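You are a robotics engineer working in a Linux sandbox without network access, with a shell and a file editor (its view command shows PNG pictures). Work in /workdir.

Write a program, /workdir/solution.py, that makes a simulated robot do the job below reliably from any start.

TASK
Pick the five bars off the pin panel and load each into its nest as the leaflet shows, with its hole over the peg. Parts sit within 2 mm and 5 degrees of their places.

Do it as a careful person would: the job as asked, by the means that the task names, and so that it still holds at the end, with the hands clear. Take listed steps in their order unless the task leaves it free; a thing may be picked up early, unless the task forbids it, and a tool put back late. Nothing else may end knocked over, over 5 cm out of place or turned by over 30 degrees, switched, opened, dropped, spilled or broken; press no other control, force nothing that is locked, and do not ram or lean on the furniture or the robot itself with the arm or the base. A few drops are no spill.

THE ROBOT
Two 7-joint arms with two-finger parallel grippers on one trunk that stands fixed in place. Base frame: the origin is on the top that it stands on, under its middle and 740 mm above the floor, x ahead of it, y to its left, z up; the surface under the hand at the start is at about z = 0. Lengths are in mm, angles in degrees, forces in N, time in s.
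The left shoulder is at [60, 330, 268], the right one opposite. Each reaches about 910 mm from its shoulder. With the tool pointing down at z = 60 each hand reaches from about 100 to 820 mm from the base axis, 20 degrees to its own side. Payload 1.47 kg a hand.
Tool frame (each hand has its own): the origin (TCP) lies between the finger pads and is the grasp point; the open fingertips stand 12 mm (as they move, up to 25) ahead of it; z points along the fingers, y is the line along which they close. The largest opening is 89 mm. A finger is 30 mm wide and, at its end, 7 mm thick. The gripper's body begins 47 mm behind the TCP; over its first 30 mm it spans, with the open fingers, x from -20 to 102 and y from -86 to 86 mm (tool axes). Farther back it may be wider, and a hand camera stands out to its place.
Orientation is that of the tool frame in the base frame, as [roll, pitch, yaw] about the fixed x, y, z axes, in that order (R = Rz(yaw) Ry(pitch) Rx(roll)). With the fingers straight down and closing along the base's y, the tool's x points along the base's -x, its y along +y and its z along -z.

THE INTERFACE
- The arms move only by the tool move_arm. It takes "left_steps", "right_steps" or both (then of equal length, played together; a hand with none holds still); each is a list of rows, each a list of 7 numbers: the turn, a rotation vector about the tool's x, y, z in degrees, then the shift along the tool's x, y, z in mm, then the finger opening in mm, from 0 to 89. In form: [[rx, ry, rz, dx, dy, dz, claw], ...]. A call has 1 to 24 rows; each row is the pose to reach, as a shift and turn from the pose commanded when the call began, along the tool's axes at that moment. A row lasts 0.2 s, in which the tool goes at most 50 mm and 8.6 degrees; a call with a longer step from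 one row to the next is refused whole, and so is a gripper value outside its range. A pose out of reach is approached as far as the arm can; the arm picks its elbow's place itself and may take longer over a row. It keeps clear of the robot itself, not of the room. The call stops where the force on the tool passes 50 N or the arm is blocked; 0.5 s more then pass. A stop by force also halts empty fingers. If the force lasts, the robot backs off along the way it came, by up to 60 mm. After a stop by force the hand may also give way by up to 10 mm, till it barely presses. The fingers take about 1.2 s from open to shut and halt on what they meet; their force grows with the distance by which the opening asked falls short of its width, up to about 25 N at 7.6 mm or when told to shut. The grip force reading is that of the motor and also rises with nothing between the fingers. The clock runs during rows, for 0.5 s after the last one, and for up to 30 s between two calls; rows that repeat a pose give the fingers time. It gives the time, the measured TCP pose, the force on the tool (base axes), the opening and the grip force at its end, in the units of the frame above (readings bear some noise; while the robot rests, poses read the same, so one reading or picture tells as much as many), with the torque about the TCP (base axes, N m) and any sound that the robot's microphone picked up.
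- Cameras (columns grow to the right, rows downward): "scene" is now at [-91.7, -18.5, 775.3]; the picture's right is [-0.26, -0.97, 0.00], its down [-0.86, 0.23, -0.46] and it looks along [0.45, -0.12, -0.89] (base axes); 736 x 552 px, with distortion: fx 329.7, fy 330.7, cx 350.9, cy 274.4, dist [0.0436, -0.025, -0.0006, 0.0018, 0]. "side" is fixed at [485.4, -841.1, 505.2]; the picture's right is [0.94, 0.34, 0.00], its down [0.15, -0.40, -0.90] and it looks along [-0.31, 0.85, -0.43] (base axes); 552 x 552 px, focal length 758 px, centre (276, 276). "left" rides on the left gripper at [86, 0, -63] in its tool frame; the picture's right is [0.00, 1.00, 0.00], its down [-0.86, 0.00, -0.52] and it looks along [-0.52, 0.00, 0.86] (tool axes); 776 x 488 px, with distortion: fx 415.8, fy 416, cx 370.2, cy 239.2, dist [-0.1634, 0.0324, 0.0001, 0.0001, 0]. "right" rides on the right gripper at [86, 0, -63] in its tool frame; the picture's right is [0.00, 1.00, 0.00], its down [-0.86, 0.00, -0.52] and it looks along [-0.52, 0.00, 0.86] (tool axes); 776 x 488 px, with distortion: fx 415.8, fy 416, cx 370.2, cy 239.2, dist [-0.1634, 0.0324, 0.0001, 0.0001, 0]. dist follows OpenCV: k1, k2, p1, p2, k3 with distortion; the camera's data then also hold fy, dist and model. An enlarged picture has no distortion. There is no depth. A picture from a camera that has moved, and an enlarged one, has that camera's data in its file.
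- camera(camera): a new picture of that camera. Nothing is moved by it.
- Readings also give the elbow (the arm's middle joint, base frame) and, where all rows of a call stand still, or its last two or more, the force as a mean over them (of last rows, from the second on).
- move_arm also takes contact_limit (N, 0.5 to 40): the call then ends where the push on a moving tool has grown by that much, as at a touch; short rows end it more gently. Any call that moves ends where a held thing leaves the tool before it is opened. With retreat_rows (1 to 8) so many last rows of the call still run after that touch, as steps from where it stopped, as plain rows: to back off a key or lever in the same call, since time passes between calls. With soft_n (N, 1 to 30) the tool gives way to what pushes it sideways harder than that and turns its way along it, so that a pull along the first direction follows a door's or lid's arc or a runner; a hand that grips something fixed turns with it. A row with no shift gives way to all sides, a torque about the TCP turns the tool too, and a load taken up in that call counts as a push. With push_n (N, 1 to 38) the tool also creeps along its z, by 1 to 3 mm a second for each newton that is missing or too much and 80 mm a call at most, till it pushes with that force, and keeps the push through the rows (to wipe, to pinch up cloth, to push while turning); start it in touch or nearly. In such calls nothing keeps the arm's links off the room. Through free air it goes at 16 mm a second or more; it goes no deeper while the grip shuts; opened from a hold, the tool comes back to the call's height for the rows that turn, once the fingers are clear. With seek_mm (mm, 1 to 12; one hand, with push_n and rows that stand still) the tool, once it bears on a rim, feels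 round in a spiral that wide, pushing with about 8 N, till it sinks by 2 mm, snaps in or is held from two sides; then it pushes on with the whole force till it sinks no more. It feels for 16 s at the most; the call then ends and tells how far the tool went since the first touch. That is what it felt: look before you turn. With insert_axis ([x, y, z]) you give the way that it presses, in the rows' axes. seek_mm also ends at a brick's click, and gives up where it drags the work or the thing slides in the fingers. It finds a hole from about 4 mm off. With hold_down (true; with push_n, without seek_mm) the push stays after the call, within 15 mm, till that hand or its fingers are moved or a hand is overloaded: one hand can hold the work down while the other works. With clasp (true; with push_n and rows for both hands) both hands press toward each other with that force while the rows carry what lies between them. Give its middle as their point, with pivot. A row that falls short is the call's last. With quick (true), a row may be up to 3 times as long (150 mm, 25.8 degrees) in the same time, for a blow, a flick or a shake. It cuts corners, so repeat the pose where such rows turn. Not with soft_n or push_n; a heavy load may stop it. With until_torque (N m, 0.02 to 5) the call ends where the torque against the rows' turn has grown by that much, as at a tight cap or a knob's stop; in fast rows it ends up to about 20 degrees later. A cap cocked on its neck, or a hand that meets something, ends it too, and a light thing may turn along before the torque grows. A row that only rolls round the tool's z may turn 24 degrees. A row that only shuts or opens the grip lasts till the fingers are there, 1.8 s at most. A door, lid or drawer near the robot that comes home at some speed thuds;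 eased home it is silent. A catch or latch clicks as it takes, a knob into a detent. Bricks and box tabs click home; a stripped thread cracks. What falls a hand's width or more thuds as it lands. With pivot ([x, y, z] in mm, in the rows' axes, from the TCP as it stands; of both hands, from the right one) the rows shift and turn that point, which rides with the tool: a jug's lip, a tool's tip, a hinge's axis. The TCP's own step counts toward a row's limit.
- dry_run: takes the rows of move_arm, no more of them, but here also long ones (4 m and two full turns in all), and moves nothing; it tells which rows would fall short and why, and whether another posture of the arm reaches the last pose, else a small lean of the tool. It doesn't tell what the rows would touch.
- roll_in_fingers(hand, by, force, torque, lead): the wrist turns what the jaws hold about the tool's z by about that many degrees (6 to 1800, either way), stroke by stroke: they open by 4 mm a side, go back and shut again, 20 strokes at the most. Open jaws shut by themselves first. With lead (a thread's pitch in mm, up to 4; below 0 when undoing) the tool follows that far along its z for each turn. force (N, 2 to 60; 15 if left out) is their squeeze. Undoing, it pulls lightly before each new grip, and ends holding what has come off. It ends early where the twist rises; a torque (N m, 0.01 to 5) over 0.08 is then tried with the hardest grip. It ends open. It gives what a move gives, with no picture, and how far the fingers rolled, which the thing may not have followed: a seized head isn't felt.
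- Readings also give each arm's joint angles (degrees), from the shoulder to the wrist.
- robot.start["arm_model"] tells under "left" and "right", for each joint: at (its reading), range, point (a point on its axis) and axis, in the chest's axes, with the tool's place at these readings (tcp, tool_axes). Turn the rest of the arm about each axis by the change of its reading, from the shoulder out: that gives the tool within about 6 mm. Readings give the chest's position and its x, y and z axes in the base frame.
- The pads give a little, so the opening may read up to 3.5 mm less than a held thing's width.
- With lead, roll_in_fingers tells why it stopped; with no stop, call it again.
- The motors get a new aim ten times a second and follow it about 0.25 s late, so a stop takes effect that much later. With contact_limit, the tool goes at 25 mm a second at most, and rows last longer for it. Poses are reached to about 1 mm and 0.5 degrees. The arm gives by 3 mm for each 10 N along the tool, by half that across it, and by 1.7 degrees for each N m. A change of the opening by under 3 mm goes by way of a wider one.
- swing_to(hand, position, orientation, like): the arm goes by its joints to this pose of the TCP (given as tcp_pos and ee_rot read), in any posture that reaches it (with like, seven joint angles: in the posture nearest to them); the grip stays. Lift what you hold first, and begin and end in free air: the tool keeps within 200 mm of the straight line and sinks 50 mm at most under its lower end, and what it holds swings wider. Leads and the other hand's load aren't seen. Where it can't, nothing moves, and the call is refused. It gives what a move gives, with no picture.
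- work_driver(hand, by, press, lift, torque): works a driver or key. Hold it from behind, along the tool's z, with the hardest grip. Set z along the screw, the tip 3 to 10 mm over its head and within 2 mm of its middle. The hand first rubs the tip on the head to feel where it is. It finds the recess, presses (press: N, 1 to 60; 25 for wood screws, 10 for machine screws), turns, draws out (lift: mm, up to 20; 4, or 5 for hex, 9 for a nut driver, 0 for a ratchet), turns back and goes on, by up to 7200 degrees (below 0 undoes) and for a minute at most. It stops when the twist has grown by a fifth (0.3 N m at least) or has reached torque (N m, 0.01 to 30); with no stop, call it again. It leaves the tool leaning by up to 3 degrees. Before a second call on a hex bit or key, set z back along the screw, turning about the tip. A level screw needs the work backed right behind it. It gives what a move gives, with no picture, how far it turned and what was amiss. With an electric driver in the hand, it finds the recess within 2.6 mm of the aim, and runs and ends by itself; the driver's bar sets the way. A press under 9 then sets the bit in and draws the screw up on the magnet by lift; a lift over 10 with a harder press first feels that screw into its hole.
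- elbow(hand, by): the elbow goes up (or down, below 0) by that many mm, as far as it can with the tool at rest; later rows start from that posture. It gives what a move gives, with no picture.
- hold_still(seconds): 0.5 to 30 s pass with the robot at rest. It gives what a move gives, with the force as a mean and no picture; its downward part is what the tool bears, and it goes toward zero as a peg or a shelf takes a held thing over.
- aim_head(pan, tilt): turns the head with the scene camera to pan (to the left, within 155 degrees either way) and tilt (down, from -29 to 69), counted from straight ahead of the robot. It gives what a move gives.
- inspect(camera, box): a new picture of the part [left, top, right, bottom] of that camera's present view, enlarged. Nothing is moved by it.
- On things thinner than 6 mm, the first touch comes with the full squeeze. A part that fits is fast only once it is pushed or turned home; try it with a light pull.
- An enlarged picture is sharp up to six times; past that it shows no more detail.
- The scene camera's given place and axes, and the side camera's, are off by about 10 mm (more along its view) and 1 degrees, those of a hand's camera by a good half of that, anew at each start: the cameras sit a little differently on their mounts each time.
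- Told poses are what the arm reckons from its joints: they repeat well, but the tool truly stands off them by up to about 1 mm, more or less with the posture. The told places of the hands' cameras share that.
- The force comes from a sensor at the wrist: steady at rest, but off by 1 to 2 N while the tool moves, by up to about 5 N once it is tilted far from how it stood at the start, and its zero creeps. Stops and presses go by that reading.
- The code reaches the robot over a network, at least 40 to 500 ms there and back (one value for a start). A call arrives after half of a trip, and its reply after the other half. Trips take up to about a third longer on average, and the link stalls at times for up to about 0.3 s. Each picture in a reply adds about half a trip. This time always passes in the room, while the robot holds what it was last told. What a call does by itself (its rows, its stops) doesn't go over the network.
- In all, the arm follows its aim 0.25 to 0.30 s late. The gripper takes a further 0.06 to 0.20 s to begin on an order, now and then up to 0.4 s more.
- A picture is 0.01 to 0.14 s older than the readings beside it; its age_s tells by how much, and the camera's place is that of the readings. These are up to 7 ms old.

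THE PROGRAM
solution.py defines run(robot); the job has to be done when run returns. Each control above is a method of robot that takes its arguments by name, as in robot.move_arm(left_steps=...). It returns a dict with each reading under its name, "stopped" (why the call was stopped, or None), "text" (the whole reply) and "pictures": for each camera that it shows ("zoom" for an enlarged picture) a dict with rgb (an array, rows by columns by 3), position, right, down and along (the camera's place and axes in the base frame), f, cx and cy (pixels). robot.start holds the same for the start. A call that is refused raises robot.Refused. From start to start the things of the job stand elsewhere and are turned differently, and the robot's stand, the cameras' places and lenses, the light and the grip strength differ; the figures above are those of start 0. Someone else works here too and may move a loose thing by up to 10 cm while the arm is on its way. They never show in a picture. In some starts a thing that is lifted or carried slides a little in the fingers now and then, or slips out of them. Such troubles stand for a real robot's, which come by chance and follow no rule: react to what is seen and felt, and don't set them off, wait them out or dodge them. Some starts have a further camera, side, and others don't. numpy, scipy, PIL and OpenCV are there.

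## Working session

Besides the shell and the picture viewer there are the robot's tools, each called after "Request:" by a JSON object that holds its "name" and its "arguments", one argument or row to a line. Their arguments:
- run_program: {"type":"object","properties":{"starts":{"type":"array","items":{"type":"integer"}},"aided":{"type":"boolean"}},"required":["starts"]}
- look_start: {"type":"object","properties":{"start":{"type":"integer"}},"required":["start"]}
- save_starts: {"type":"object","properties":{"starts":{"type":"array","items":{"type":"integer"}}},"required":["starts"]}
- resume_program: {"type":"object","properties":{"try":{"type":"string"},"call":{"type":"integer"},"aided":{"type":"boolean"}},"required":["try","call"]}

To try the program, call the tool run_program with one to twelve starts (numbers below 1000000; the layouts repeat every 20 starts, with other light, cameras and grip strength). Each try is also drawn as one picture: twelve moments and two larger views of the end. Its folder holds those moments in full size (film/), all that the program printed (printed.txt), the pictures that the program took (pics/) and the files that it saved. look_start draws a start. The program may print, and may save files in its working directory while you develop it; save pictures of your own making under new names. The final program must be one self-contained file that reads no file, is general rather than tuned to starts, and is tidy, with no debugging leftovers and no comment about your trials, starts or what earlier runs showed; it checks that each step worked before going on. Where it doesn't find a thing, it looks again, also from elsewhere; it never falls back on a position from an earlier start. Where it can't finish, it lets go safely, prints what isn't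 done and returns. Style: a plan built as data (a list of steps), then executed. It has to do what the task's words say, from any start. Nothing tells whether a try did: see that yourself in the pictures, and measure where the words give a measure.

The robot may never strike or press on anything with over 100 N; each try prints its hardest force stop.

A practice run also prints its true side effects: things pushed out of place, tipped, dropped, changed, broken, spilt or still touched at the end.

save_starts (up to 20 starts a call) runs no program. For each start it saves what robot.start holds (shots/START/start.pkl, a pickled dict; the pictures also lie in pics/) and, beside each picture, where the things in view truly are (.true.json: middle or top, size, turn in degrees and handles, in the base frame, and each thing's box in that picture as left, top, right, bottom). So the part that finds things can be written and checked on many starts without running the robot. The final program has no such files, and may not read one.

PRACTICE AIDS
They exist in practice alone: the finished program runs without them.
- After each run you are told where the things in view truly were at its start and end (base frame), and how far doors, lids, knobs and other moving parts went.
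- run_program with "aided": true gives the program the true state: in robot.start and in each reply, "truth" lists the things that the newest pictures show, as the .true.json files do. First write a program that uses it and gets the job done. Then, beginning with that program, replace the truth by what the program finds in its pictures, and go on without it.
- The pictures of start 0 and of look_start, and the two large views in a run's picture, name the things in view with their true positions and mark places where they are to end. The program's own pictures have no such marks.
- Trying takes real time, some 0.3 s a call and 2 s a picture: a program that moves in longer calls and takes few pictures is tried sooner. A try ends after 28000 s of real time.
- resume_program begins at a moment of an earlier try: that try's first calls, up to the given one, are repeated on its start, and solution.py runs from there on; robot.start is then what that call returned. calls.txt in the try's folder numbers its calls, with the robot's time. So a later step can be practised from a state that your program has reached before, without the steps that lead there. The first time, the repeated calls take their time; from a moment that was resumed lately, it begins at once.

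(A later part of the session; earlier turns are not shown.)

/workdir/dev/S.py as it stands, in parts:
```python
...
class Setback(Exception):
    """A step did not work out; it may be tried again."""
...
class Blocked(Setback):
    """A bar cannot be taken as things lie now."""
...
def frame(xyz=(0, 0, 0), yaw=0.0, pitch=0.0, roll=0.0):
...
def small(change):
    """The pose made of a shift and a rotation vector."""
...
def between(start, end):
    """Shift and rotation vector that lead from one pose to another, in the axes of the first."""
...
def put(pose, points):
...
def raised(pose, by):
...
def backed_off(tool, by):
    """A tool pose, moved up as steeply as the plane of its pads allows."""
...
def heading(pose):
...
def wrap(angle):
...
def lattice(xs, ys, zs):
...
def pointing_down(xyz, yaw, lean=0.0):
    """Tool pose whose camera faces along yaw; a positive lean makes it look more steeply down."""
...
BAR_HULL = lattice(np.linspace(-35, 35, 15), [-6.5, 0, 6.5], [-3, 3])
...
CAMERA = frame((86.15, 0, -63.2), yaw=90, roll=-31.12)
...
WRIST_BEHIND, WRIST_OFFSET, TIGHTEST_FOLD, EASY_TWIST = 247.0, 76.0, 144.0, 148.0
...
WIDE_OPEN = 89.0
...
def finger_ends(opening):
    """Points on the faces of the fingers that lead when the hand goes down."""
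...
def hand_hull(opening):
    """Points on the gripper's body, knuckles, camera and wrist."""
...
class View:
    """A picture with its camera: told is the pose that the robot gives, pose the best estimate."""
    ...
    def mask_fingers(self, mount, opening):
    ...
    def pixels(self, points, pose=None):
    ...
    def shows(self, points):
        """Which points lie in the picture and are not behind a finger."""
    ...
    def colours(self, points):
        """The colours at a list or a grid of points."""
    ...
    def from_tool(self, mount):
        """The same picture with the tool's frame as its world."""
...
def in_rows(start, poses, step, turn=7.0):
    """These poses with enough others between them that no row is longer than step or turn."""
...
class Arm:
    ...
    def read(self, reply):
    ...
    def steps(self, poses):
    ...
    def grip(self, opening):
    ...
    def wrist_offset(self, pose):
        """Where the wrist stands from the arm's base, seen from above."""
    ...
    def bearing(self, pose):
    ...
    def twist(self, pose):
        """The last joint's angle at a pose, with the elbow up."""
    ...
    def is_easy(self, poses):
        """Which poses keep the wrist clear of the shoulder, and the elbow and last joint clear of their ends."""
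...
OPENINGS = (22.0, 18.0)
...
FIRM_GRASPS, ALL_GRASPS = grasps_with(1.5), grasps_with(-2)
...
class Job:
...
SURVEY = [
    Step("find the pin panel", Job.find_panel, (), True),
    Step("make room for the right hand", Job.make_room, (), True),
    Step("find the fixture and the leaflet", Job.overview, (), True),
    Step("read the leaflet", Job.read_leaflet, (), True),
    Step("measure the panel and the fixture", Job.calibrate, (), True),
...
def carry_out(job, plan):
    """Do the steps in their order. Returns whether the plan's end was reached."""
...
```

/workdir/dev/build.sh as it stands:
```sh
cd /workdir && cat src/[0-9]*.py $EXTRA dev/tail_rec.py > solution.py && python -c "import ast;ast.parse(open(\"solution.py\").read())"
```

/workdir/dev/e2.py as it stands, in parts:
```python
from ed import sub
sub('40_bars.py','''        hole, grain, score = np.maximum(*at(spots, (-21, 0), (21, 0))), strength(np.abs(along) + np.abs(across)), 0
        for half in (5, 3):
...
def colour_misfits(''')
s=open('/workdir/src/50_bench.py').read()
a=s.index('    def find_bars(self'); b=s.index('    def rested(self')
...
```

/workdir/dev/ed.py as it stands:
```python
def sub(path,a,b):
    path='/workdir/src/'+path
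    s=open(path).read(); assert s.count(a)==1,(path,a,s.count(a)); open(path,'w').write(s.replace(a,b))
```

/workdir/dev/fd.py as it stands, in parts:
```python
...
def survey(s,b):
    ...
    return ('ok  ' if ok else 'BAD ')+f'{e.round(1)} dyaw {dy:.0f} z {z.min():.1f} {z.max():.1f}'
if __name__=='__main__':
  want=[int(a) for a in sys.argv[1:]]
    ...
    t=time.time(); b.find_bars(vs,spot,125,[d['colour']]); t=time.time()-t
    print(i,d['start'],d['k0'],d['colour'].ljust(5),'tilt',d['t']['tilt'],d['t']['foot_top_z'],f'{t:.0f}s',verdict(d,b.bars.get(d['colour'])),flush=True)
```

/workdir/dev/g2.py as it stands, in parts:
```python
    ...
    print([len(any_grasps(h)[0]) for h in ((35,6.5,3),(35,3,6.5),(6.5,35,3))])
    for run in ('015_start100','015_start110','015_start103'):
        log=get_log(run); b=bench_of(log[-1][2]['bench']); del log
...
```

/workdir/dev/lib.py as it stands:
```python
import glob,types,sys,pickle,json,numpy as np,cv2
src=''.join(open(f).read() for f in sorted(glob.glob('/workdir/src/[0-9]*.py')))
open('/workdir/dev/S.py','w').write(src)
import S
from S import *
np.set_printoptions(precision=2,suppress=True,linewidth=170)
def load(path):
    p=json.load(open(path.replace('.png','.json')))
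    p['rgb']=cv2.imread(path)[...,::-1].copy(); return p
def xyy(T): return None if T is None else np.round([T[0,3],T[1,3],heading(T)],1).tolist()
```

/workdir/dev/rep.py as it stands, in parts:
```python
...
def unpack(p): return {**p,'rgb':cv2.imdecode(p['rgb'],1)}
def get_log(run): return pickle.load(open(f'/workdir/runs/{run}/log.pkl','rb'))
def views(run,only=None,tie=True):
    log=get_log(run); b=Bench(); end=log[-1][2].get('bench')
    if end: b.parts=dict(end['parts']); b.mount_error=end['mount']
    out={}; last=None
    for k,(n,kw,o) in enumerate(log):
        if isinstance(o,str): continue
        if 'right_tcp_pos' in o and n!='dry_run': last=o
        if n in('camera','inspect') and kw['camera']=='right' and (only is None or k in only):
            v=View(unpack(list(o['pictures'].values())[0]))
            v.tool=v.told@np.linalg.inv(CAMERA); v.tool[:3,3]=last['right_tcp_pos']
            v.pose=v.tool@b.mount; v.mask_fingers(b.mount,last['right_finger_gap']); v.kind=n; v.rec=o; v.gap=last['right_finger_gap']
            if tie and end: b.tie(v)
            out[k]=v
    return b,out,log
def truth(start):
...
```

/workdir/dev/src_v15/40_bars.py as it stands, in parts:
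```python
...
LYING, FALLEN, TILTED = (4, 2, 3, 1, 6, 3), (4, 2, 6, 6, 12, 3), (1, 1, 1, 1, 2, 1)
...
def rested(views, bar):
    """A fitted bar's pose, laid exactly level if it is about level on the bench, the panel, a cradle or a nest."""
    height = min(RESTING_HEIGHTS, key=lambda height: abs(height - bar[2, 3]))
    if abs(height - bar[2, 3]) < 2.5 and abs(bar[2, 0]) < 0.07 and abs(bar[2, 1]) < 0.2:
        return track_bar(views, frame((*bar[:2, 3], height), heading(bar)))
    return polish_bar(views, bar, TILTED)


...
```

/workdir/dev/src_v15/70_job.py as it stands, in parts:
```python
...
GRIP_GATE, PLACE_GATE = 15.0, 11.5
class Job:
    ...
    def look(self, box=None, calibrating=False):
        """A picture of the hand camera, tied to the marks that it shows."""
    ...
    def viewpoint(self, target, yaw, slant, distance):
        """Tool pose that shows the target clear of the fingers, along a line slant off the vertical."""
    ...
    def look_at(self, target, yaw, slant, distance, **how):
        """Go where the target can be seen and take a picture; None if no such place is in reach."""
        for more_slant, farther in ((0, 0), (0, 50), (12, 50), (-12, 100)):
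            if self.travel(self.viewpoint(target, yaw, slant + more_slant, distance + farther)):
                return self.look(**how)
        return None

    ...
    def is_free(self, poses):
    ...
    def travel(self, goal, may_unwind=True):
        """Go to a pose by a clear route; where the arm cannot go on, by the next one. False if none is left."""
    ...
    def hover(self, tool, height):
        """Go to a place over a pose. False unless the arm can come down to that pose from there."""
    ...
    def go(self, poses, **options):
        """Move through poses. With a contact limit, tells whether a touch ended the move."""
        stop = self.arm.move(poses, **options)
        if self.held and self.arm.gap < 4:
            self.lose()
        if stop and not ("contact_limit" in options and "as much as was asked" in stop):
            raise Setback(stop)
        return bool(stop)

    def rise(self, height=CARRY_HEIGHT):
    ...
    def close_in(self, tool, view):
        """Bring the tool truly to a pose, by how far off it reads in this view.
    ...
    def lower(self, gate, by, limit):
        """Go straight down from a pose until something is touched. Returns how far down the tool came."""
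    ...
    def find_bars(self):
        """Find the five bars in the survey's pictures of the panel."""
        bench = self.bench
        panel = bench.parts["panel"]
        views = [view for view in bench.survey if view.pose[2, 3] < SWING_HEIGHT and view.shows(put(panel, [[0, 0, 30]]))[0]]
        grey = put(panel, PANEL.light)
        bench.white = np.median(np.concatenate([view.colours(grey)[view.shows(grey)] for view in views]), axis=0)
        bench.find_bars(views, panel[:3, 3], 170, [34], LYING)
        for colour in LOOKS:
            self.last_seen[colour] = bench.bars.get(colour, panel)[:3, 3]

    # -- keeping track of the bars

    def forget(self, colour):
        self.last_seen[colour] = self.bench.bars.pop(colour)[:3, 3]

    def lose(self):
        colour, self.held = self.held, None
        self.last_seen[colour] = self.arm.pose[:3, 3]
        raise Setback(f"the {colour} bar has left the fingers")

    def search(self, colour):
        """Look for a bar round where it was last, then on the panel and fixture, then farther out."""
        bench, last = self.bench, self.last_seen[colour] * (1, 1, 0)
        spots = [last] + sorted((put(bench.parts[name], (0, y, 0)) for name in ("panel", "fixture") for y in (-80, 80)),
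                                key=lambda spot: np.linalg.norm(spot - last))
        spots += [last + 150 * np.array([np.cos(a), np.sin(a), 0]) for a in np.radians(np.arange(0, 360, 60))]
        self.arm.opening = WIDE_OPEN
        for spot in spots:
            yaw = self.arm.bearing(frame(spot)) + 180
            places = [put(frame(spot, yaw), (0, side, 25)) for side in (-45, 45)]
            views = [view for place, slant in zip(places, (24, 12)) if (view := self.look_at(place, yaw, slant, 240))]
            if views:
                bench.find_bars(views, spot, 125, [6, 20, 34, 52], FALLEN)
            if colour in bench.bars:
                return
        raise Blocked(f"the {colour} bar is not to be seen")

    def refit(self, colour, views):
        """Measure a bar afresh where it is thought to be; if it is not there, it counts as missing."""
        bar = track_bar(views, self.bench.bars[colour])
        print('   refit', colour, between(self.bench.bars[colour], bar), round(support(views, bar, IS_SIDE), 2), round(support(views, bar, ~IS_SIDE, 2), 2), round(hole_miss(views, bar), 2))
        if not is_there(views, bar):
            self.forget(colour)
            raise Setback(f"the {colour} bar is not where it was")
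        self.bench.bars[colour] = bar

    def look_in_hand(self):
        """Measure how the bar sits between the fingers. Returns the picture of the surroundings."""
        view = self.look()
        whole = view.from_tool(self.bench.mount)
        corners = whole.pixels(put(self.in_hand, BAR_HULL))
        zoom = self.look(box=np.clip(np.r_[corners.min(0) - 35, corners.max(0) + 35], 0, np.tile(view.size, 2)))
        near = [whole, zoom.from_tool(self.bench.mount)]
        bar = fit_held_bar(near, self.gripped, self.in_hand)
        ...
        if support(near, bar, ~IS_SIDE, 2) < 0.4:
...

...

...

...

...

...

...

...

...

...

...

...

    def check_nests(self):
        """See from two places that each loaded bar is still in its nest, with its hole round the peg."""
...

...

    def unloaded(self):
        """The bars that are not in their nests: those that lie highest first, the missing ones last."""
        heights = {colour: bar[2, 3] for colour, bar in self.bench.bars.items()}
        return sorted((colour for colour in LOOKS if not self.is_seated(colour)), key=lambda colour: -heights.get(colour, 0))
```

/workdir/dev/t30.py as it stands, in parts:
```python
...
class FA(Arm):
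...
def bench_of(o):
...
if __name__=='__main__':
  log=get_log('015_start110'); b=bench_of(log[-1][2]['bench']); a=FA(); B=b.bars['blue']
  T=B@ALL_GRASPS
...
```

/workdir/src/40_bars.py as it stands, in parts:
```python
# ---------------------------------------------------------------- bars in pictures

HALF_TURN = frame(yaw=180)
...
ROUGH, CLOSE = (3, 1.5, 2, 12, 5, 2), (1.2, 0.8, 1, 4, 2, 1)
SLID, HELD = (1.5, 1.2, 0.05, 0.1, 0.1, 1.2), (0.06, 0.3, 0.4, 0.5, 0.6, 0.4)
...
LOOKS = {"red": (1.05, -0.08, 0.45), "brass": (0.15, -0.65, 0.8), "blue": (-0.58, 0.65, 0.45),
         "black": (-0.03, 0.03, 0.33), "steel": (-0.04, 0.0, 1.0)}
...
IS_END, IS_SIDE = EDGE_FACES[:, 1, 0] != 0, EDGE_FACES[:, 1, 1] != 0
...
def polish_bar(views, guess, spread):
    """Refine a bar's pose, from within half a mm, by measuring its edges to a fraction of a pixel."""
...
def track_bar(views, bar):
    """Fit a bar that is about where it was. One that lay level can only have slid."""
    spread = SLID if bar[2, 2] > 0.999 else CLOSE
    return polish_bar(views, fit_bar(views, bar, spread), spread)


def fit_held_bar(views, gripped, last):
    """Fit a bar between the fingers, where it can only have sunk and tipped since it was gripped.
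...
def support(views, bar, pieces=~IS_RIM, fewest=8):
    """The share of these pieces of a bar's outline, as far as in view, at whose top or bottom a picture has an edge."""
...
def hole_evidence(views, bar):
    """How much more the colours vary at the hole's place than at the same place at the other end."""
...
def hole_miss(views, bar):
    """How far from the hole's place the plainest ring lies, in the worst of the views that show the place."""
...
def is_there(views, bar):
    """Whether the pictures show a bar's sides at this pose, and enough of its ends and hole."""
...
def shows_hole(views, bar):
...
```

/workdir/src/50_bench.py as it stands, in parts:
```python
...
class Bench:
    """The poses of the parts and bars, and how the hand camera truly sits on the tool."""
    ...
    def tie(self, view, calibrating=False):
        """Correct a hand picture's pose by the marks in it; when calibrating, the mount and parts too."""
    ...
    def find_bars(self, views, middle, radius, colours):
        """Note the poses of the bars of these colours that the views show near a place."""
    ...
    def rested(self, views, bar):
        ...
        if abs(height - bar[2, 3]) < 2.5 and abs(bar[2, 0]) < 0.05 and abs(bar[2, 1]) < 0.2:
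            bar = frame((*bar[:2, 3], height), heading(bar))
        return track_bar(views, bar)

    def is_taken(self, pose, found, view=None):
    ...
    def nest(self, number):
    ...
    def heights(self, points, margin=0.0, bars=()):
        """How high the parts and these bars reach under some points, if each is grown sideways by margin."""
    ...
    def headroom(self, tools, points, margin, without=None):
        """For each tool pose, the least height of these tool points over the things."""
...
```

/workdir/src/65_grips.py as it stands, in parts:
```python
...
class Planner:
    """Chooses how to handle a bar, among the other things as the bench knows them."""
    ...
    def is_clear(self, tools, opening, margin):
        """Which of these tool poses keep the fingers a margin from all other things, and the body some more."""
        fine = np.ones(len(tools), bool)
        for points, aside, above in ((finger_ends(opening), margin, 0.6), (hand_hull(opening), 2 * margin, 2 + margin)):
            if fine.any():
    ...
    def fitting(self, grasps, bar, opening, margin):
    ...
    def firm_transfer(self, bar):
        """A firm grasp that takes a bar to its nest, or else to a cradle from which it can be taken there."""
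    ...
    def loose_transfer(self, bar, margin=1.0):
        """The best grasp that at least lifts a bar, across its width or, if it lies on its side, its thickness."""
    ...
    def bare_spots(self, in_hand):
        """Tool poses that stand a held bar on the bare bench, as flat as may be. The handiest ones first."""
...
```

```bash
cd /workdir/dev; cat > e3.py <<'EOF'
from ed import sub
sub('50_bench.py','''            bar = frame((*bar[:2, 3], height), heading(bar))
        return track_bar(views, bar)
''','''            return track_bar(views, frame((*bar[:2, 3], height), heading(bar)))
        return polish_bar(views, bar, CLOSE)
''')
sub('40_bars.py','''One that lay level can only have slid."""
    spread = SLID if bar[2, 2] > 0.999 else CLOSE''','''One that lay about level can only have slid."""
    spread = SLID if bar[2, 2] > 0.95 else CLOSE''')
J='70_job.py'
sub(J,'''            if self.travel(self.viewpoint(target, yaw, slant + more_slant, distance + farther)):
''','''            pose = self.viewpoint(target, yaw, slant + more_slant, distance + farther)
            if self.is_free([pose]) and self.travel(pose):
''')
sub(J,"if self.held and self.arm.gap < 4:","if self.held and self.arm.gap < 2.4:")
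sub(J,'''        bench.find_bars(views, panel[:3, 3], 170, [34], LYING)
''','''        bench.find_bars(views, panel[:3, 3], 170, list(LOOKS))
''')
s=open('/workdir/src/'+J).read()
a=s.index('    # -- keeping track of the bars'); b=s.index('    def check_nests(self')
s=s[:a]+'''    # -- keeping track of the bars

    def missing(self):
        return [colour for colour in LOOKS if colour not in self.bench.bars]

    def forget(self, colour):
        self.last_seen[colour] = self.bench.bars.pop(colour)[:3, 3]

    def lose(self):
        colour, self.held = self.held, None
        self.last_seen[colour] = self.arm.pose[:3, 3]
        raise Setback(f"the {colour} bar has left the fingers")

    def look_over(self, spot, distance, ways):
        """Pictures of a spot, for each way as (shift aside, turn from the arm's easiest yaw, slant)."""
        yaw = self.arm.bearing(frame(spot)) + 180
        views = [self.look_at(put(frame(spot, yaw), (0, aside, 0)), yaw + turn, slant, distance) for aside, turn, slant in ways]
        return [view for view in views if view]

    def search(self, colour):
        """Look for a bar where it was last, then ever farther from there. What is found gets a closer look."""
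        bench, last = self.bench, np.r_[self.last_seen[colour][:2], 25]
        grid = put(bench.parts["panel"], lattice([-10, 130, -140], np.arange(-605, 300, 170), [25]))
        self.arm.opening = WIDE_OPEN
        for spot in [last, *sorted(grid, key=lambda spot: np.linalg.norm(spot - last))]:
            if bench.heights(spot[None])[0] > 100:
                continue
            views = self.look_over(spot, 240, ((-45, 0, 24), (45, 0, 12)))
            bench.find_bars(views, spot, 125, self.missing())
            if colour in bench.bars and not (bench.bars[colour][2, 2] > 0.999 and shows_hole(views, bench.bars[colour])):
                spot = bench.bars.pop(colour)[:3, 3]
                views += self.look_over(spot, 175, ((0, 45, 26), (0, -45, 26)))
                bench.find_bars(views, spot, 30, [colour])
            if colour in bench.bars:
                print('   found', colour, bench.bars[colour][:3, 3], Rotation.from_matrix(bench.bars[colour][:3, :3]).as_euler('xyz', degrees=True))
                return
        raise Blocked(f"the {colour} bar is not to be seen")

    def refit(self, colour, views):
        """Measure a bar afresh where it is thought to be. False if it does not show there."""
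        bar = self.bench.bars[colour]
        bar = track_bar(views, bar @ HALF_TURN if hole_evidence(views, bar) < -0.8 else bar)
        print('   refit', colour, between(self.bench.bars[colour], bar), round(support(views, bar, IS_SIDE), 2), round(support(views, bar, ~IS_SIDE, 2), 2), round(hole_miss(views, bar), 2))
        if is_there(views, bar):
            self.bench.bars[colour] = bar
        return is_there(views, bar)

    def look_in_hand(self):
        """Measure how the bar sits between the fingers. Returns the picture of the surroundings."""
        view = self.look()
        whole = view.from_tool(self.bench.mount)
        corners = whole.pixels(put(self.in_hand, BAR_HULL))
        zoom = self.look(box=np.clip(np.r_[corners.min(0) - 35, corners.max(0) + 35], 0, np.tile(view.size, 2)))
        near = [whole, zoom.from_tool(self.bench.mount)]
        self.in_hand = fit_held_bar(near, self.gripped, self.in_hand)
        slid = np.abs(between(self.gripped, self.in_hand))
        print('   hand', self.held, between(self.gripped, self.in_hand), round(support(near, self.in_hand, ~IS_SIDE, 2), 2), len(view.sightings))
        if support(near, self.in_hand, ~IS_SIDE, 2) < 0.65 or slid[2] > 7.5 or slid[4] > 15:
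            raise Setback(f"the {self.held} bar has slid too far in the fingers")
        return view

    def is_seated(self, colour):
        if colour not in self.bench.bars:
            return False
        off = between(self.bench.nest(self.nests[colour]), self.bench.bars[colour])
        return np.all(np.abs(off) < (3, 1.8, 2, 8, 3, 3))

    # -- handling

    def planner(self, colour):
        return Planner(self.bench, self.arm, colour, self.bench.nest(self.nests[colour]))

    def give_up(self, tool, reach, why):
        """End a step, and keep the planner from tool poses within reach of this one."""
        self.bench.spoilt.append((tool, reach))
        raise Setback(why)

    def pick(self, colour, transfer):
        """Take a bar, measuring it twice on the way down."""
        bench, arm = self.bench, self.arm
        print('  pick', colour, 'z', round(bench.bars[colour][2, 3], 1), 'tip', put(transfer.grasp, [0, 0, 24.7]), 'lean', round(np.degrees(np.arcsin(transfer.grasp[0, 2]))), transfer.opening, 'to', None if transfer.goal is None else transfer.goal[:3, 3])
        arm.opening, planned = transfer.opening, bench.bars[colour]
        if not self.hover(planned @ transfer.grasp, 58):
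            self.give_up(planned @ transfer.grasp, 25, f"the {colour} bar is out of reach this way")
        views = []
        for _ in range(2):
            views.append(self.look())
            if not self.refit(colour, views) and transfer.goal is not None:
                self.forget(colour)
                self.give_up(planned @ transfer.grasp, 2, f"the {colour} bar is not where it was")
            tool = bench.bars[colour] @ transfer.grasp
            if np.abs(between(planned, bench.bars[colour])).max() > 20 or not self.planner(colour).is_clear(tool[None], arm.opening, 0.3)[0]:
                raise Setback(f"the {colour} bar does not lie as it seemed")
            gate = self.close_in(backed_off(tool, GRIP_GATE), views[-1])
        if self.lower(gate, GRIP_GATE, 5) < GRIP_GATE - 1.5:
            for other in [other for other, bar in bench.bars.items() if np.linalg.norm((bar - tool)[:2, 3]) < 80]:
                self.forget(other)
            self.give_up(tool, 4, f"the fingers met something beside the {colour} bar")
        arm.grip(0)
        off = between(np.linalg.inv(transfer.grasp), np.linalg.inv(arm.pose @ small(views[-1].slack)) @ bench.bars[colour])
        print('   grip', off, arm.gap)
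        self.forget(colour)
        if not (3.5 if transfer.goal is None else 10.5) < arm.gap < 14.5:
            self.give_up(tool, 4, f"the fingers closed to {arm.gap} mm on the {colour} bar")
        self.held, self.gripped = colour, np.linalg.inv(transfer.grasp) @ small(off * (1, 0, 1, 0, 1, 0))
        self.in_hand = self.gripped
        if self.go([backed_off(arm.aim, 4), backed_off(arm.aim, 10), backed_off(arm.aim, 18)], step=3, contact_limit=12):
            self.held = None
            self.give_up(tool, 10, f"the {colour} bar does not come free")
        self.rise()

    def tool_for(self, goal):
        """The tool's pose when the held bar is at a goal."""
        return goal @ np.linalg.inv(self.in_hand)

    def room_to_let_go(self, goal):
        """The widest opening with which the fingers can let the held bar go at a goal."""
        for opening in (*OPENINGS, 16.5):
            if self.planner(self.held).is_clear(self.tool_for(goal)[None], opening, 0.2)[0]:
                return opening
        raise Setback(f"the {self.held} bar sits too far off in the fingers")

    def place(self, goal):
        """Lower the held bar into a nest or a cradle, and let it go once it is down."""
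        arm, colour = self.arm, self.held
        if not self.hover(self.tool_for(goal), 42):
            self.give_up(self.tool_for(goal), 25, f"the place for the {colour} bar is out of reach this way")
        view = self.look_in_hand()
        for nudge in (0, 0, 1.3, -1.3):
            above = raised(goal @ frame((nudge, 0, 0)), PLACE_GATE)
            for _ in range(3):
                self.room_to_let_go(goal)
                tool = self.tool_for(above)
                self.close_in(tool, view)
                view = self.look_in_hand()
                if np.linalg.norm(between(tool, self.tool_for(above))) < 1.5:
                    break
            opening, gate = self.room_to_let_go(goal), self.close_in(self.tool_for(above), view)
            down = self.lower(gate, PLACE_GATE + 2.5, 7)
            print('   down', round(down - PLACE_GATE, 1), between(gate, arm.pose))
            if down > PLACE_GATE - 3.2:
                self.let_go(goal, opening)
                return
            self.go([raised(arm.aim, down + 3)], step=4)
        raise Setback(f"the {colour} bar does not go down into its place")

    def let_go(self, expected, opening):
        """Open, rise, and measure where the bar has come to lie."""
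        colour, self.held = self.held, None
        self.bench.bars[colour] = expected
        self.arm.grip(opening)
        self.go([raised(self.arm.aim, 16)], step=4)
        self.rise(self.arm.aim[2, 3] + 34)
        if not self.refit(colour, [self.look()]):
            self.forget(colour)
            raise Setback(f"the {colour} bar does not lie where it was put")

    def set_aside(self):
        """Set the held bar down by touch on a bare spot of the bench, so that it comes to lie flat."""
        arm, colour = self.arm, self.held
        self.rise()
        tool = next((tool for tool in islice(self.planner(colour).bare_spots(self.in_hand), 0, 60, 7) if self.hover(tool, 40)), None)
        depth = arm.aim[2, 3] - 10 if tool is None else 45
        print('   aside', None if tool is None else (tool @ self.in_hand)[:3, 3], arm.aim[:3, 2])
        if not self.go([backed_off(arm.aim, -depth)], step=1.5, contact_limit=5):
            raise Setback(f"the {colour} bar found nothing to lie on")
        self.last_seen[colour], self.held = (arm.pose @ self.in_hand)[:3, 3], None
        self.go([raised(arm.aim, 1 + 6 * abs(arm.aim[2, 1]))])
        arm.grip(arm.gap + 10)
        self.go([arm.aim @ frame((0, 0, -24))], step=4)

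    def drag(self, colour):
        """Slide a bar that the fingers have no room at, by pressing lightly on it with their closed tips."""
        arm, drag = self.arm, self.planner(colour).drag(self.bench.bars[colour])
        if drag is None:
            raise Blocked(f"the fingers have no room at the {colour} bar")
        tool, shift = drag
        print('  drag', colour, self.bench.bars[colour][:3, 3], shift)
        arm.opening = 0
        if not self.hover(tool, 50):
            self.give_up(tool, 25, f"the {colour} bar is out of reach this way")
        gate = self.close_in(backed_off(tool, GRIP_GATE), self.look())
        self.forget(colour)
        self.bench.spoilt.append((tool, 3))
        if self.lower(gate, GRIP_GATE + 4, 3) > GRIP_GATE + 3:
            raise Setback(f"the {colour} bar is not under the fingers")
        self.last_seen[colour] = self.last_seen[colour] + shift
        with suppress(OutOfReach):
            self.go([frame(shift) @ arm.aim], step=3, push_n=5)
        arm.aim = arm.pose

    def free_hand(self):
        """Leave the hand empty, open and raised."""
        if self.held:
            self.set_aside()
        if 0 == self.arm.opening < self.arm.gap - 2:
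            self.arm.grip(self.arm.gap + 6)
        self.rise()

    # -- steps of the loading

    def load(self, colour):
        """Bring a bar into its nest; by way of a cradle or the bench if it cannot be gripped well where it lies."""
        planner = self.planner(colour)
        for _ in range(12):
            try:
                self.free_hand()
                if colour not in self.bench.bars:
                    self.search(colour)
                if self.is_seated(colour):
                    return
                if self.bench.headroom([planner.nest], BAR_HULL, 0, colour)[0] < -2:
                    raise Blocked("another bar lies in the way")
                bar = self.bench.bars[colour]
                transfer = planner.firm_transfer(bar) or planner.loose_transfer(bar)
                if transfer is None:
                    self.drag(colour)
                    continue
                self.pick(colour, transfer)
                if transfer.goal is not None:
                    self.place(transfer.goal)
            except Blocked:
                raise
            except Setback as setback:
                print(f"{setback}; trying again")
        if not self.is_seated(colour):
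            raise Setback("it failed too often")

'''+s[b:]
s=s.replace('''        """The bars that are not in their nests: those that lie highest first, the missing ones last."""''','''        """The bars that are not in their nests: the missing ones first, then those that lie highest."""''').replace("-heights.get(colour, 0))","-heights.get(colour, np.inf))")
open('/workdir/src/'+J,'w').write(s)
EOF
python e3.py; cat > t42.py <<'EOF'
from t30 import *
import time
a=FA(); a.aim=frame((200,-200,112))
for run in ('015_start100','015_start110','015_start103','015_start113','015_start106','015_start102','015_start105','015_start107'):
    log=get_log(run); k=next(k for k,(n,kw,o) in enumerate(log) if not isinstance(o,str) and len(o.get('bench',{}).get('bars',{}))>=4)
    b=bench_of(log[k][2]['bench']); end=bench_of(log[-1][2]['bench']); del log
    for n,c in enumerate(['brass','black','blue','steel','red']):
        if c not in b.bars: continue
        t=time.time(); P=Planner(b,a,c,b.nest(n)); tr=P.firm_transfer(b.bars[c]) or P.loose_transfer(b.bars[c])
        print(run,c,round(b.bars[c][2,3]),None if tr is None else (put(tr.grasp,[0,0,24.7]),tr.opening,None if tr.goal is None else round(tr.goal[2,3])),'nest grasps',len(P.fitting(FIRM_GRASPS,P.nest,18,1.2)),len(P.fitting(FIRM_GRASPS,P.nest,22,2.6)),round(time.time()-t,1))
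EOF
python t42.py
```

```text
015_start100 brass 27 (array([ 0.,  0., -2.]), 22.0, 49) nest grasps 306 182 0.2
015_start100 black 34 (array([ 0.,  0., -7.]), 22.0, 49) nest grasps 128 80 0.2
015_start100 blue 34 (array([ 0. ,  0. , -4.5]), 22.0, 49) nest grasps 28 18 0.2
015_start100 steel 34 (array([ 0. ,  0. , -4.5]), 22.0, 49) nest grasps 18 9 0.2
015_start100 red 27 (array([ 0.,  0., -2.]), 22.0, 34) nest grasps 28 18 0.6
015_start110 brass 27 (array([ 0.,  0., -2.]), 22.0, 34) nest grasps 31 19 0.7
015_start110 blue 27 (array([ 1.5,  0. , -2. ]), 22.0, 34) nest grasps 5 0 0.2
015_start110 steel 27 (array([-9.,  0., -2.]), 22.0, 34) nest grasps 41 21 0.2
015_start110 red 27 (array([-10.5,   0. ,  -2. ]), 22.0, 34) nest grasps 278 170 0.3
015_start103 brass 27 (array([-9. ,  0. , -0.5]), 22.0, 34) nest grasps 418 254 0.1
015_start103 black 34 (array([ 0.,  0., -7.]), 22.0, 49) nest grasps 434 262 0.3
015_start103 blue 34 (array([-7.5,  0. , -7. ]), 22.0, 34) nest grasps 434 261 0.2
015_start103 steel 27 (array([ 0.,  0., -2.]), 18.0, 49) nest grasps 434 262 0.2
015_start103 red 27 (array([-9. ,  0. , -0.5]), 22.0, 34) nest grasps 434 262 0.1
015_start113 brass 34 (array([ 0.,  0., -7.]), 22.0, 49) nest grasps 434 262 0.2
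015_start113 black 34 (array([ 0.,  0., -7.]), 22.0, 49) nest grasps 434 262 0.3
015_start113 blue 27 (array([ 0.,  0., -2.]), 22.0, 49) nest grasps 434 262 0.1
015_start113 steel 27 (array([-9.,  0., -2.]), 22.0, 34) nest grasps 434 262 0.2
015_start113 red 34 (array([ 0.,  0., -7.]), 22.0, 49) nest grasps 434 262 0.2
015_start106 brass 27 (array([-10.5,   0. ,  -2. ]), 22.0, 34) nest grasps 30 18 0.2
015_start106 black 33 (array([10.5,  0. , -2. ]), 22.0, 34) nest grasps 18 9 0.2
015_start106 blue 34 (array([ 0. ,  0. , -4.5]), 22.0, 49) nest grasps 25 15 0.1
015_start106 steel 34 (array([ 0.,  0., -7.]), 22.0, 49) nest grasps 77 47 0.2
015_start106 red 27 (array([ 3.,  0., -2.]), 22.0, 49) nest grasps 264 158 0.2
015_start102 brass 33 (array([10.5,  0. , -4.5]), 22.0, 34) nest grasps 418 254 0.2
015_start102 black 27 (array([-10.5,   0. ,  -2. ]), 22.0, 34) nest grasps 434 262 0.3
015_start102 blue 27 (array([ 9. ,  0. , -0.5]), 22.0, 34) nest grasps 434 262 0.2
015_start102 steel 27 (array([ 9.,  0., -2.]), 18.0, 34) nest grasps 434 262 0.3
015_start102 red 34 (array([ 0.,  0., -7.]), 22.0, 49) nest grasps 434 262 0.2
015_start105 brass 27 (array([-4.5,  0. , -1.2]), 22.0, 34) nest grasps 418 254 0.2
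015_start105 black 34 (array([ 0.,  0., -7.]), 22.0, 49) nest grasps 434 262 0.4
015_start105 blue 27 (array([-7.5,  0. , -1.2]), 18.0, 34) nest grasps 434 262 0.1
015_start105 steel 27 (array([ 0.,  0., -2.]), 18.0, 49) nest grasps 434 262 0.2
015_start105 red 34 (array([ 0.,  0., -7.]), 22.0, 49) nest grasps 434 262 0.1
015_start107 brass 27 (array([ 0. ,  0. , -1.2]), 18.0, 49) nest grasps 418 253 0.1
015_start107 black 33 (array([10.5,  0. , -4.5]), 22.0, 34) nest grasps 415 245 0.3
015_start107 blue 32 (array([ 9. ,  0. , -1.2]), 22.0, 34) nest grasps 375 218 0.1
015_start107 steel 34 (array([ 0.,  0., -7.]), 22.0, 49) nest grasps 434 262 0.2
015_start107 red 27 (array([-7.5,  0. , -0.5]), 22.0, 34) nest grasps 434 262 0.1
```

```bash
cd /workdir/dev; cat > t43.py <<'EOF'
from t30 import *
a=FA(); a.aim=frame((200,-200,112))
log=get_log('015_start110'); b=bench_of(log[-1][2]['bench']); b.bars={}; del log
print(xyy(b.parts['leaflet']),truth(10)['leaflet'])
N=b.nest(2)
for facing in (0,180):
  for lean in range(-30,31,6):
    T=N@pointing_down((0,0,-4.5),facing,lean)@frame((0,0,-24.7)); T=T[None]
    print(facing,lean,a.is_easy(T)[0],'twist %.0f wrist %.0f'%(a.twist(T)[0],np.linalg.norm(a.wrist_offset(T[0]))),'hull',b.headroom(T,hand_hull(18),0),'fing',b.headroom(T,finger_ends(18),1))
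# all layouts
L0=truth(10)['leaflet']; off=np.linalg.inv(frame((*L0['centre'][:2],0),L0['yaw']+90))@b.parts['leaflet']
ref={}
for kind,run in (('A','015_start100'),('B','015_start110'),('C','015_start103'),('D','015_start113')):
    log=get_log(run); ref[kind]=bench_of(log[-1][2]['bench']); del log
for kind,ls in dict(A=[0,4,9,11,15,19],B=[6,10,12,14,17],C=[1,2,3,5,7,8,16,18],D=[13]).items():
    for s in ls:
        b=ref[kind]; b.bars={}; L=truth(s)['leaflet']; b.parts['leaflet']=frame((*L['centre'][:2],0),L['yaw']+90)@off
        print(kind,s,xyy(b.parts['leaflet']),[(len(P.fitting(FIRM_GRASPS,P.nest,18,1.2)),len(P.fitting(FIRM_GRASPS,P.nest,22,2.6))) for P in [Planner(b,a,'red',b.nest(n)) for n in range(5)]])
EOF
python t43.py
```

```text
[310.9, -224.8, -12.7] {'name': 'leaflet', 'centre': [411.0, -251.0, 133.0], 'size': [420.0, 193.0, 265.0], 'yaw': -103.0, 'tilt': 0, 'foot_top_z': [0.0, 265.0], 'box': [0, 129, 184, 461]}
0 -30 False twist 106 wrist 47 hull [56.7] fing [-3.25]
0 -24 False twist 130 wrist 59 hull [38.94] fing [-1.04]
0 -18 False twist 145 wrist 79 hull [50.64] fing [1.09]
0 -12 False twist 154 wrist 103 hull [53.78] fing [9.44]
0 -6 False twist 159 wrist 128 hull [56.31] fing [11.05]
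0 0 False twist 163 wrist 155 hull [70.2] fing [12.67]
0 6 False twist 166 wrist 183 hull [56.31] fing [11.05]
0 12 False twist 168 wrist 210 hull [53.78] fing [9.44]
0 18 False twist 169 wrist 237 hull [50.64] fing [1.09]
0 24 False twist 170 wrist 263 hull [38.94] fing [-1.04]
0 30 False twist 171 wrist 288 hull [33.74] fing [-3.25]
180 -30 True twist -9 wrist 288 hull [-50.76] fing [-3.25]
180 -24 True twist -10 wrist 263 hull [-34.07] fing [-1.04]
180 -18 True twist -11 wrist 237 hull [-15.33] fing [1.09]
180 -12 True twist -12 wrist 210 hull [5.27] fing [9.44]
180 -6 False twist -14 wrist 183 hull [27.5] fing [11.05]
180 0 False twist -17 wrist 155 hull [51.11] fing [12.67]
180 6 False twist -21 wrist 128 hull [56.31] fing [11.05]
180 12 False twist -26 wrist 103 hull [53.78] fing [9.44]
180 18 False twist -35 wrist 79 hull [50.64] fing [1.09]
180 24 False twist -50 wrist 59 hull [38.94] fing [-1.04]
180 30 False twist -74 wrist 47 hull [56.7] fing [-3.25]
A 0 [418.5, -153.2, -5.7] [(306, 182), (128, 80), (28, 18), (18, 9), (28, 18)]
A 4 [388.5, -117.5, -11.7] [(306, 182), (128, 80), (28, 18), (18, 9), (28, 18)]
A 9 [377.9, -165.5, -2.7] [(306, 182), (128, 80), (28, 18), (18, 9), (28, 18)]
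A 11 [365.4, -124.0, -13.7] [(306, 182), (128, 80), (28, 18), (18, 9), (28, 18)]
A 15 [357.4, -201.8, -8.7] [(306, 182), (128, 80), (28, 18), (18, 9), (28, 18)]
A 19 [380.9, -47.8, -12.7] [(306, 182), (128, 80), (28, 18), (18, 9), (28, 18)]
B 6 [399.3, -319.8, 15.3] [(31, 19), (20, 10), (27, 17), (85, 49), (278, 170)]
B 10 [310.9, -224.8, -12.7] [(31, 19), (17, 6), (5, 0), (41, 21), (278, 170)]
B 12 [410.2, -272.5, 12.3] [(31, 19), (20, 10), (27, 17), (85, 49), (278, 170)]
B 14 [418.8, -339.6, 16.3] [(31, 19), (20, 10), (27, 17), (85, 49), (278, 170)]
B 17 [331.7, -257.0, 5.3] [(31, 19), (20, 10), (27, 17), (85, 49), (278, 170)]
C 1 [347.0, -179.5, 41.3] [(418, 254), (434, 262), (434, 262), (434, 262), (434, 262)]
C 2 [385.8, -200.9, 62.3] [(418, 254), (434, 262), (434, 262), (434, 262), (434, 262)]
C 3 [328.8, -185.1, 40.3] [(418, 254), (433, 259), (429, 258), (434, 262), (434, 262)]
C 5 [343.8, -204.9, 54.3] [(418, 254), (434, 262), (434, 262), (434, 262), (434, 262)]
C 7 [340.8, -184.6, 31.3] [(417, 250), (409, 243), (377, 213), (434, 262), (434, 262)]
C 8 [355.7, -133.9, 45.3] [(418, 254), (434, 262), (434, 262), (434, 262), (434, 262)]
C 16 [415.6, -265.8, 35.3] [(418, 254), (434, 262), (433, 259), (418, 250), (406, 237)]
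C 18 [393.2, -184.2, 50.3] [(418, 254), (434, 262), (434, 262), (434, 262), (434, 262)]
D 13 [345.8, -83.6, 31.3] [(434, 262), (429, 258), (434, 262), (434, 262), (434, 262)]
```

```bash
cd /workdir/dev; cat > t44.py <<'EOF'
from t30 import *
a=FA(); a.aim=frame((200,-200,112))
log=get_log('015_start110'); b=bench_of(log[-1][2]['bench']); b.bars={}; del log
N=b.nest(2)
for lean in np.arange(-15,-5,1.5):
    T=N@pointing_down((0,0,-4.5),180,lean)@frame((0,0,-24.7)); H=hand_hull(18); P=put(T,H); h=P[:,2]-b.heights(P)
    tw=T[:3,3]-WRIST_BEHIND*T[:3,2]-a.base; al=tw@T[:3,2]; span=np.hypot(np.sqrt(tw@tw-al**2)-WRIST_OFFSET,al)
    print(lean,a.is_easy(T[None]),round(span),round(np.linalg.norm(tw[:2])),[(H[k].tolist(),round(h[k],1)) for k in np.argsort(h)[:3]])
EOF
python t44.py; cd /workdir; ls runs/015_start110/film | head -20
```

```text
-15.0 [ True] 161 224 [([105.0, 17.0, -50.0], np.float64(-5.2)), ([105.0, 0.0, -50.0], np.float64(1.2)), ([105.0, -17.0, -50.0], np.float64(7.6))]
-13.5 [ True] 154 217 [([105.0, 17.0, -50.0], np.float64(-0.0)), ([105.0, 0.0, -50.0], np.float64(6.4)), ([105.0, -17.0, -50.0], np.float64(12.8))]
-12.0 [ True] 147 210 [([105.0, 17.0, -50.0], np.float64(5.3)), ([105.0, 0.0, -50.0], np.float64(11.7)), ([105.0, -17.0, -50.0], np.float64(18.1))]
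-10.5 [False] 141 203 [([105.0, 17.0, -50.0], np.float64(10.7)), ([105.0, 0.0, -50.0], np.float64(17.1)), ([105.0, -17.0, -50.0], np.float64(23.5))]
-9.0 [False] 134 196 [([105.0, 17.0, -50.0], np.float64(16.2)), ([105.0, 0.0, -50.0], np.float64(22.6)), ([105.0, -17.0, -50.0], np.float64(29.0))]
-7.5 [False] 127 190 [([105.0, 17.0, -50.0], np.float64(21.8)), ([105.0, 0.0, -50.0], np.float64(28.2)), ([105.0, -17.0, -50.0], np.float64(34.6))]
-6.0 [False] 120 183 [([105.0, 17.0, -50.0], np.float64(27.5)), ([105.0, 0.0, -50.0], np.float64(33.9)), ([105.0, -17.0, -50.0], np.float64(40.3))]
00_0s.png
01_26s.png
02_73s.png
03_102s.png
04_134s.png
05_168s.png
06_234s.png
07_291s.png
08_361s.png
09_444s.png
10_614s.png
11_690s.png
```

```bash
cd /workdir/dev; python - <<'EOF'
from ed import sub
sub('65_grips.py',"(hand_hull(opening), 2 * margin, 2 + margin)","(hand_hull(opening), 2 * margin, 2 * margin)")
EOF
cat > exp_fold.py <<'EOF'


def run(robot):
    job = Job(robot); carry_out(job, SURVEY); b = job.bench; arm = job.arm
    print(list(b.bars), [(n, round(heading(p), 1), p[:2, 3]) for n, p in b.parts.items()], arm.base)
    for facing, leans in ((180, (-10.5, -9, -7.5, -6, -4.5, -3)), (0, (15, 12, 9, 6))):
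        for lean in leans:
            tool = b.nest(2) @ pointing_down((0, 0, -4.5), facing, lean) @ frame((0, 0, -24.7))
            ok = job.travel(backed_off(tool, 42))
            print(facing, lean, ok, arm.joints, _R.dry_run(**arm.steps(in_rows(arm.aim, [tool], 20)))['text'][:200] if ok else '')
EOF
EXTRA=dev/exp_fold.py sh build.sh
```

```text
(no output)
```

Request:
{"name": "run_program", "arguments": {
  "starts": [110]
}}

```text
start 110: the program crashed; ended at 38 s after 25 calls; force stops 0; side effects: none; picture: runs/018_start110/film.png
truly, at the start (base frame, mm): drilled brass bar middle [203.0, 0.0, 27.0], turned 86.0 degrees; drilled black bar middle [205.0, 95.0, 34.0], turned -90.0 degrees; drilled blue bar middle [198.0, -120.0, 27.0], turned -82.0 degrees; drilled steel bar middle [192.0, 55.0, 27.0], turned 85.0 degrees; drilled red bar middle [190.0, -50.0, 27.0], turned 92.0 degrees; leaflet middle [411.0, -251.0, 133.0], turned -103.0 degrees
truly, at the end (base frame, mm): drilled brass bar middle [203.0, 0.0, 27.0], turned 86.0 degrees; drilled black bar middle [205.0, 95.0, 34.0], turned -90.0 degrees; drilled blue bar middle [198.0, -120.0, 27.0], turned -82.0 degrees; drilled steel bar middle [192.0, 55.0, 27.0], turned 85.0 degrees; drilled red bar middle [190.0, -50.0, 27.0], turned 92.0 degrees; leaflet middle [411.0, -251.0, 133.0], turned -103.0 degrees
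Traceback (most recent call last):
  File "solution.py", line 1770, in run
    try: _run(r)
         ~~~~^^^
  File "solution.py", line 1729, in run
    job = Job(robot); carry_out(job, SURVEY); b = job.bench; arm = job.arm
                      ~~~~~~~~~^^^^^^^^^^^^^
  File "solution.py", line 1706, in carry_out
    step.action(job, *step.arguments)
    ~~~~~~~~~~~^^^^^^^^^^^^^^^^^^^^^^
  File "solution.py", line 1426, in find_bars
    bench.find_bars(views, panel[:3, 3], 170, list(LOOKS))
    ~~~~~~~~~~~~~~~^^^^^^^^^^^^^^^^^^^^^^^^^^^^^^^^^^^^^^^
  File "solution.py", line 807, in find_bars
    for _, view, guess in sorted(guesses, key=lambda guess: -promise(*guess))[:40 * len(colours)]:
                          ~~~~~~^^^^^^^^^^^^^^^^^^^^^^^^^^^^^^^^^^^^^^^^^^^^^
  File "solution.py", line 807, in <lambda>
    for _, view, guess in sorted(guesses, key=lambda guess: -promise(*guess))[:40 * len(colours)]:
                                                             ~~~~~~~^^^^^^^^
  File "solution.py", line 801, in promise
    misfits = colour_misfits([view], top_strip(guess), self.white)
  File "solution.py", line 683, in colour_misfits
    seen = np.array([np.median(view.colours(strip)[view.shows(strip)], axis=0) + 1
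           ~~~~~~~~~~~~~~~~~~~~~~~~~~~~~~~~~~~~~~~~~~~~~~~~~~~~~~~~~~~~~~~~~~~~~~~
ValueError: operands could not be broadcast together with shapes (0,) (3,)
```

```bash
cd /workdir/dev; python - <<'EOF'
from ed import sub
sub('40_bars.py','''    seen = np.array([np.median(view.colours(strip)[view.shows(strip)], axis=0) + 1
                     for view in views if view.shows(strip).mean() > 0.3]) / white
''','''    seen = np.array([(np.median(view.colours(strip)[view.shows(strip)], axis=0) + 1) / white
                     for view in views if view.shows(strip).mean() > 0.3])
''')
EOF
ls ../runs | tr '\n' ' '; cat > sv.py <<'EOF'
from rep import *
import time,warnings
def survey_of(run):
    log=get_log(run); k1=next((k for k,(n,kw,o) in enumerate(log) if not isinstance(o,str) and o.get('bench',{}).get('bars')),len(log)-1)
    o=log[k1][2]['bench']; b=Bench(); b.parts=dict(o['parts']); b.mount_error=o['mount']; b.head_pan=heading(b.parts['panel']); last=None
    for k,(n,kw,o) in enumerate(log[:k1]):
        if isinstance(o,str): continue
        if 'right_tcp_pos' in o and n!='dry_run': last=o
        if n=='camera' and kw['camera']=='right':
            v=View(unpack(list(o['pictures'].values())[0])); v.tool=v.told@np.linalg.inv(CAMERA); v.tool[:3,3]=last['right_tcp_pos']
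            v.pose=v.tool@b.mount; v.mask_fingers(b.mount,last['right_finger_gap']); b.tie(v); b.survey.append(v)
    return b
if __name__=='__main__':
  for run in sys.argv[1:]:
    try: b=survey_of(run)
    except Exception as e: print(run,'skip',repr(e)); continue
    j=Job.__new__(Job); j.bench=b; j.last_seen={}; t=time.time(); j.find_bars(); t=time.time()-t
    tr=truth(int(run.split('start')[1])); out=[]
    for c in LOOKS:
        if c not in b.bars: out.append(c+' MISS'); continue
        B=b.bars[c]; e=B[:3,3]-tr[c]['centre']; dy=wrap(heading(B)-tr[c]['yaw']-90); tilt=np.degrees(np.arccos(min(1,B[2,2])))
        out.append('ok' if np.abs(e).max()<1.8 and abs(dy)<1.5 and abs(tilt-tr[c]['tilt'])<2.5 else f'{c} BAD {e.round(1)} {dy:.1f} {tilt:.1f}')
    print(run,f'{t:.0f}s',out,flush=True)
EOF
R=($(ls ../runs | grep "^01[358]_\|^009")); (timeout 570 python sv.py ${R[@]:0:14} > o1.txt & timeout 570 python sv.py ${R[@]:14} > o2.txt; wait); cat o1.txt o2.txt
```

```text
002_start0 003_start0 004_start0 005_start0 006_start0 007_start0 007_start10 007_start7 008_start1 008_start11 008_start12 008_start13 008_start14 008_start2 008_start3 008_start4 008_start5 008_start6 008_start8 008_start9 009_start1 009_start11 009_start12 009_start14 009_start15 009_start16 009_start17 009_start18 009_start2 009_start3 009_start6 009_start9 010_start0 010_start1 011_start0 012_start0 012_start1 012_start3 012_start6 013_start1 013_start13 013_start22 013_start24 013_start27 013_start30 013_start35 013_start6 014_start40 014_start41 014_start43 014_start44 014_start46 014_start53 015_start100 015_start101 015_start102 015_start103 015_start104 015_start105 015_start106 015_start107 015_start108 015_start109 015_start110 015_start113 016_start0 017_start0 018_start110 009_start1 26s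 ['ok', 'ok', 'ok', 'ok', 'ok']
009_start11 21s ['ok', 'ok', 'ok', 'ok', 'ok']
009_start12 20s ['ok', 'ok', 'ok', 'ok', 'ok']
009_start14 20s ['ok', 'ok', 'ok', 'ok', 'ok']
009_start15 24s ['ok', 'ok', 'ok', 'ok', 'ok']
009_start16 26s ['ok', 'ok', 'ok', 'ok', 'ok']
009_start17 25s ['ok', 'ok', 'ok', 'ok', 'ok']
009_start18 20s ['ok', 'ok', 'ok', 'ok', 'ok']
009_start2 15s ['ok', 'ok', 'ok', 'ok', 'ok']
009_start3 14s ['ok', 'ok', 'ok', 'ok', 'ok']
009_start6 23s ['ok', 'ok', 'ok', 'ok', 'ok']
009_start9 23s ['ok', 'ok', 'ok', 'ok', 'ok']
013_start1 16s ['ok', 'ok', 'ok', 'ok', 'ok']
013_start13 14s ['ok', 'ok', 'ok', 'ok', 'ok']
013_start22 24s ['ok', 'ok', 'ok', 'ok', 'ok']
013_start24 41s ['ok', 'ok', 'ok', 'ok', 'ok']
013_start27 28s ['ok', 'ok', 'ok', 'ok', 'ok']
013_start30 21s ['ok', 'ok', 'ok', 'ok', 'ok']
013_start35 36s ['ok', 'ok', 'ok', 'ok', 'ok']
013_start6 28s ['ok', 'ok', 'ok', 'ok', 'ok']
015_start100 19s ['ok', 'ok', 'ok', 'ok', 'ok']
015_start101 16s ['ok', 'ok', 'ok', 'ok', 'ok']
015_start102 14s ['ok', 'ok', 'ok', 'ok', 'ok']
015_start103 16s ['ok', 'ok', 'ok', 'ok', 'ok']
015_start104 skip FileNotFoundError(2, 'No such file or directory')
015_start105 15s ['ok', 'ok', 'ok', 'ok', 'ok']
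015_start106 22s ['ok', 'ok', 'ok', 'ok', 'ok']
015_start107 26s ['ok', 'ok', 'ok', 'ok', 'ok']
015_start108 skip FileNotFoundError(2, 'No such file or directory')
015_start109 21s ['ok', 'ok', 'ok', 'ok', 'ok']
015_start110 23s ['ok', 'ok', 'ok', 'ok', 'ok']
015_start113 15s ['ok', 'ok', 'ok', 'ok', 'ok']
018_start110 21s ['ok', 'ok', 'ok', 'ok', 'ok']
```

```bash
cd /workdir/dev; EXTRA=dev/exp_fold.py sh build.sh
```

```text
(no output)
```

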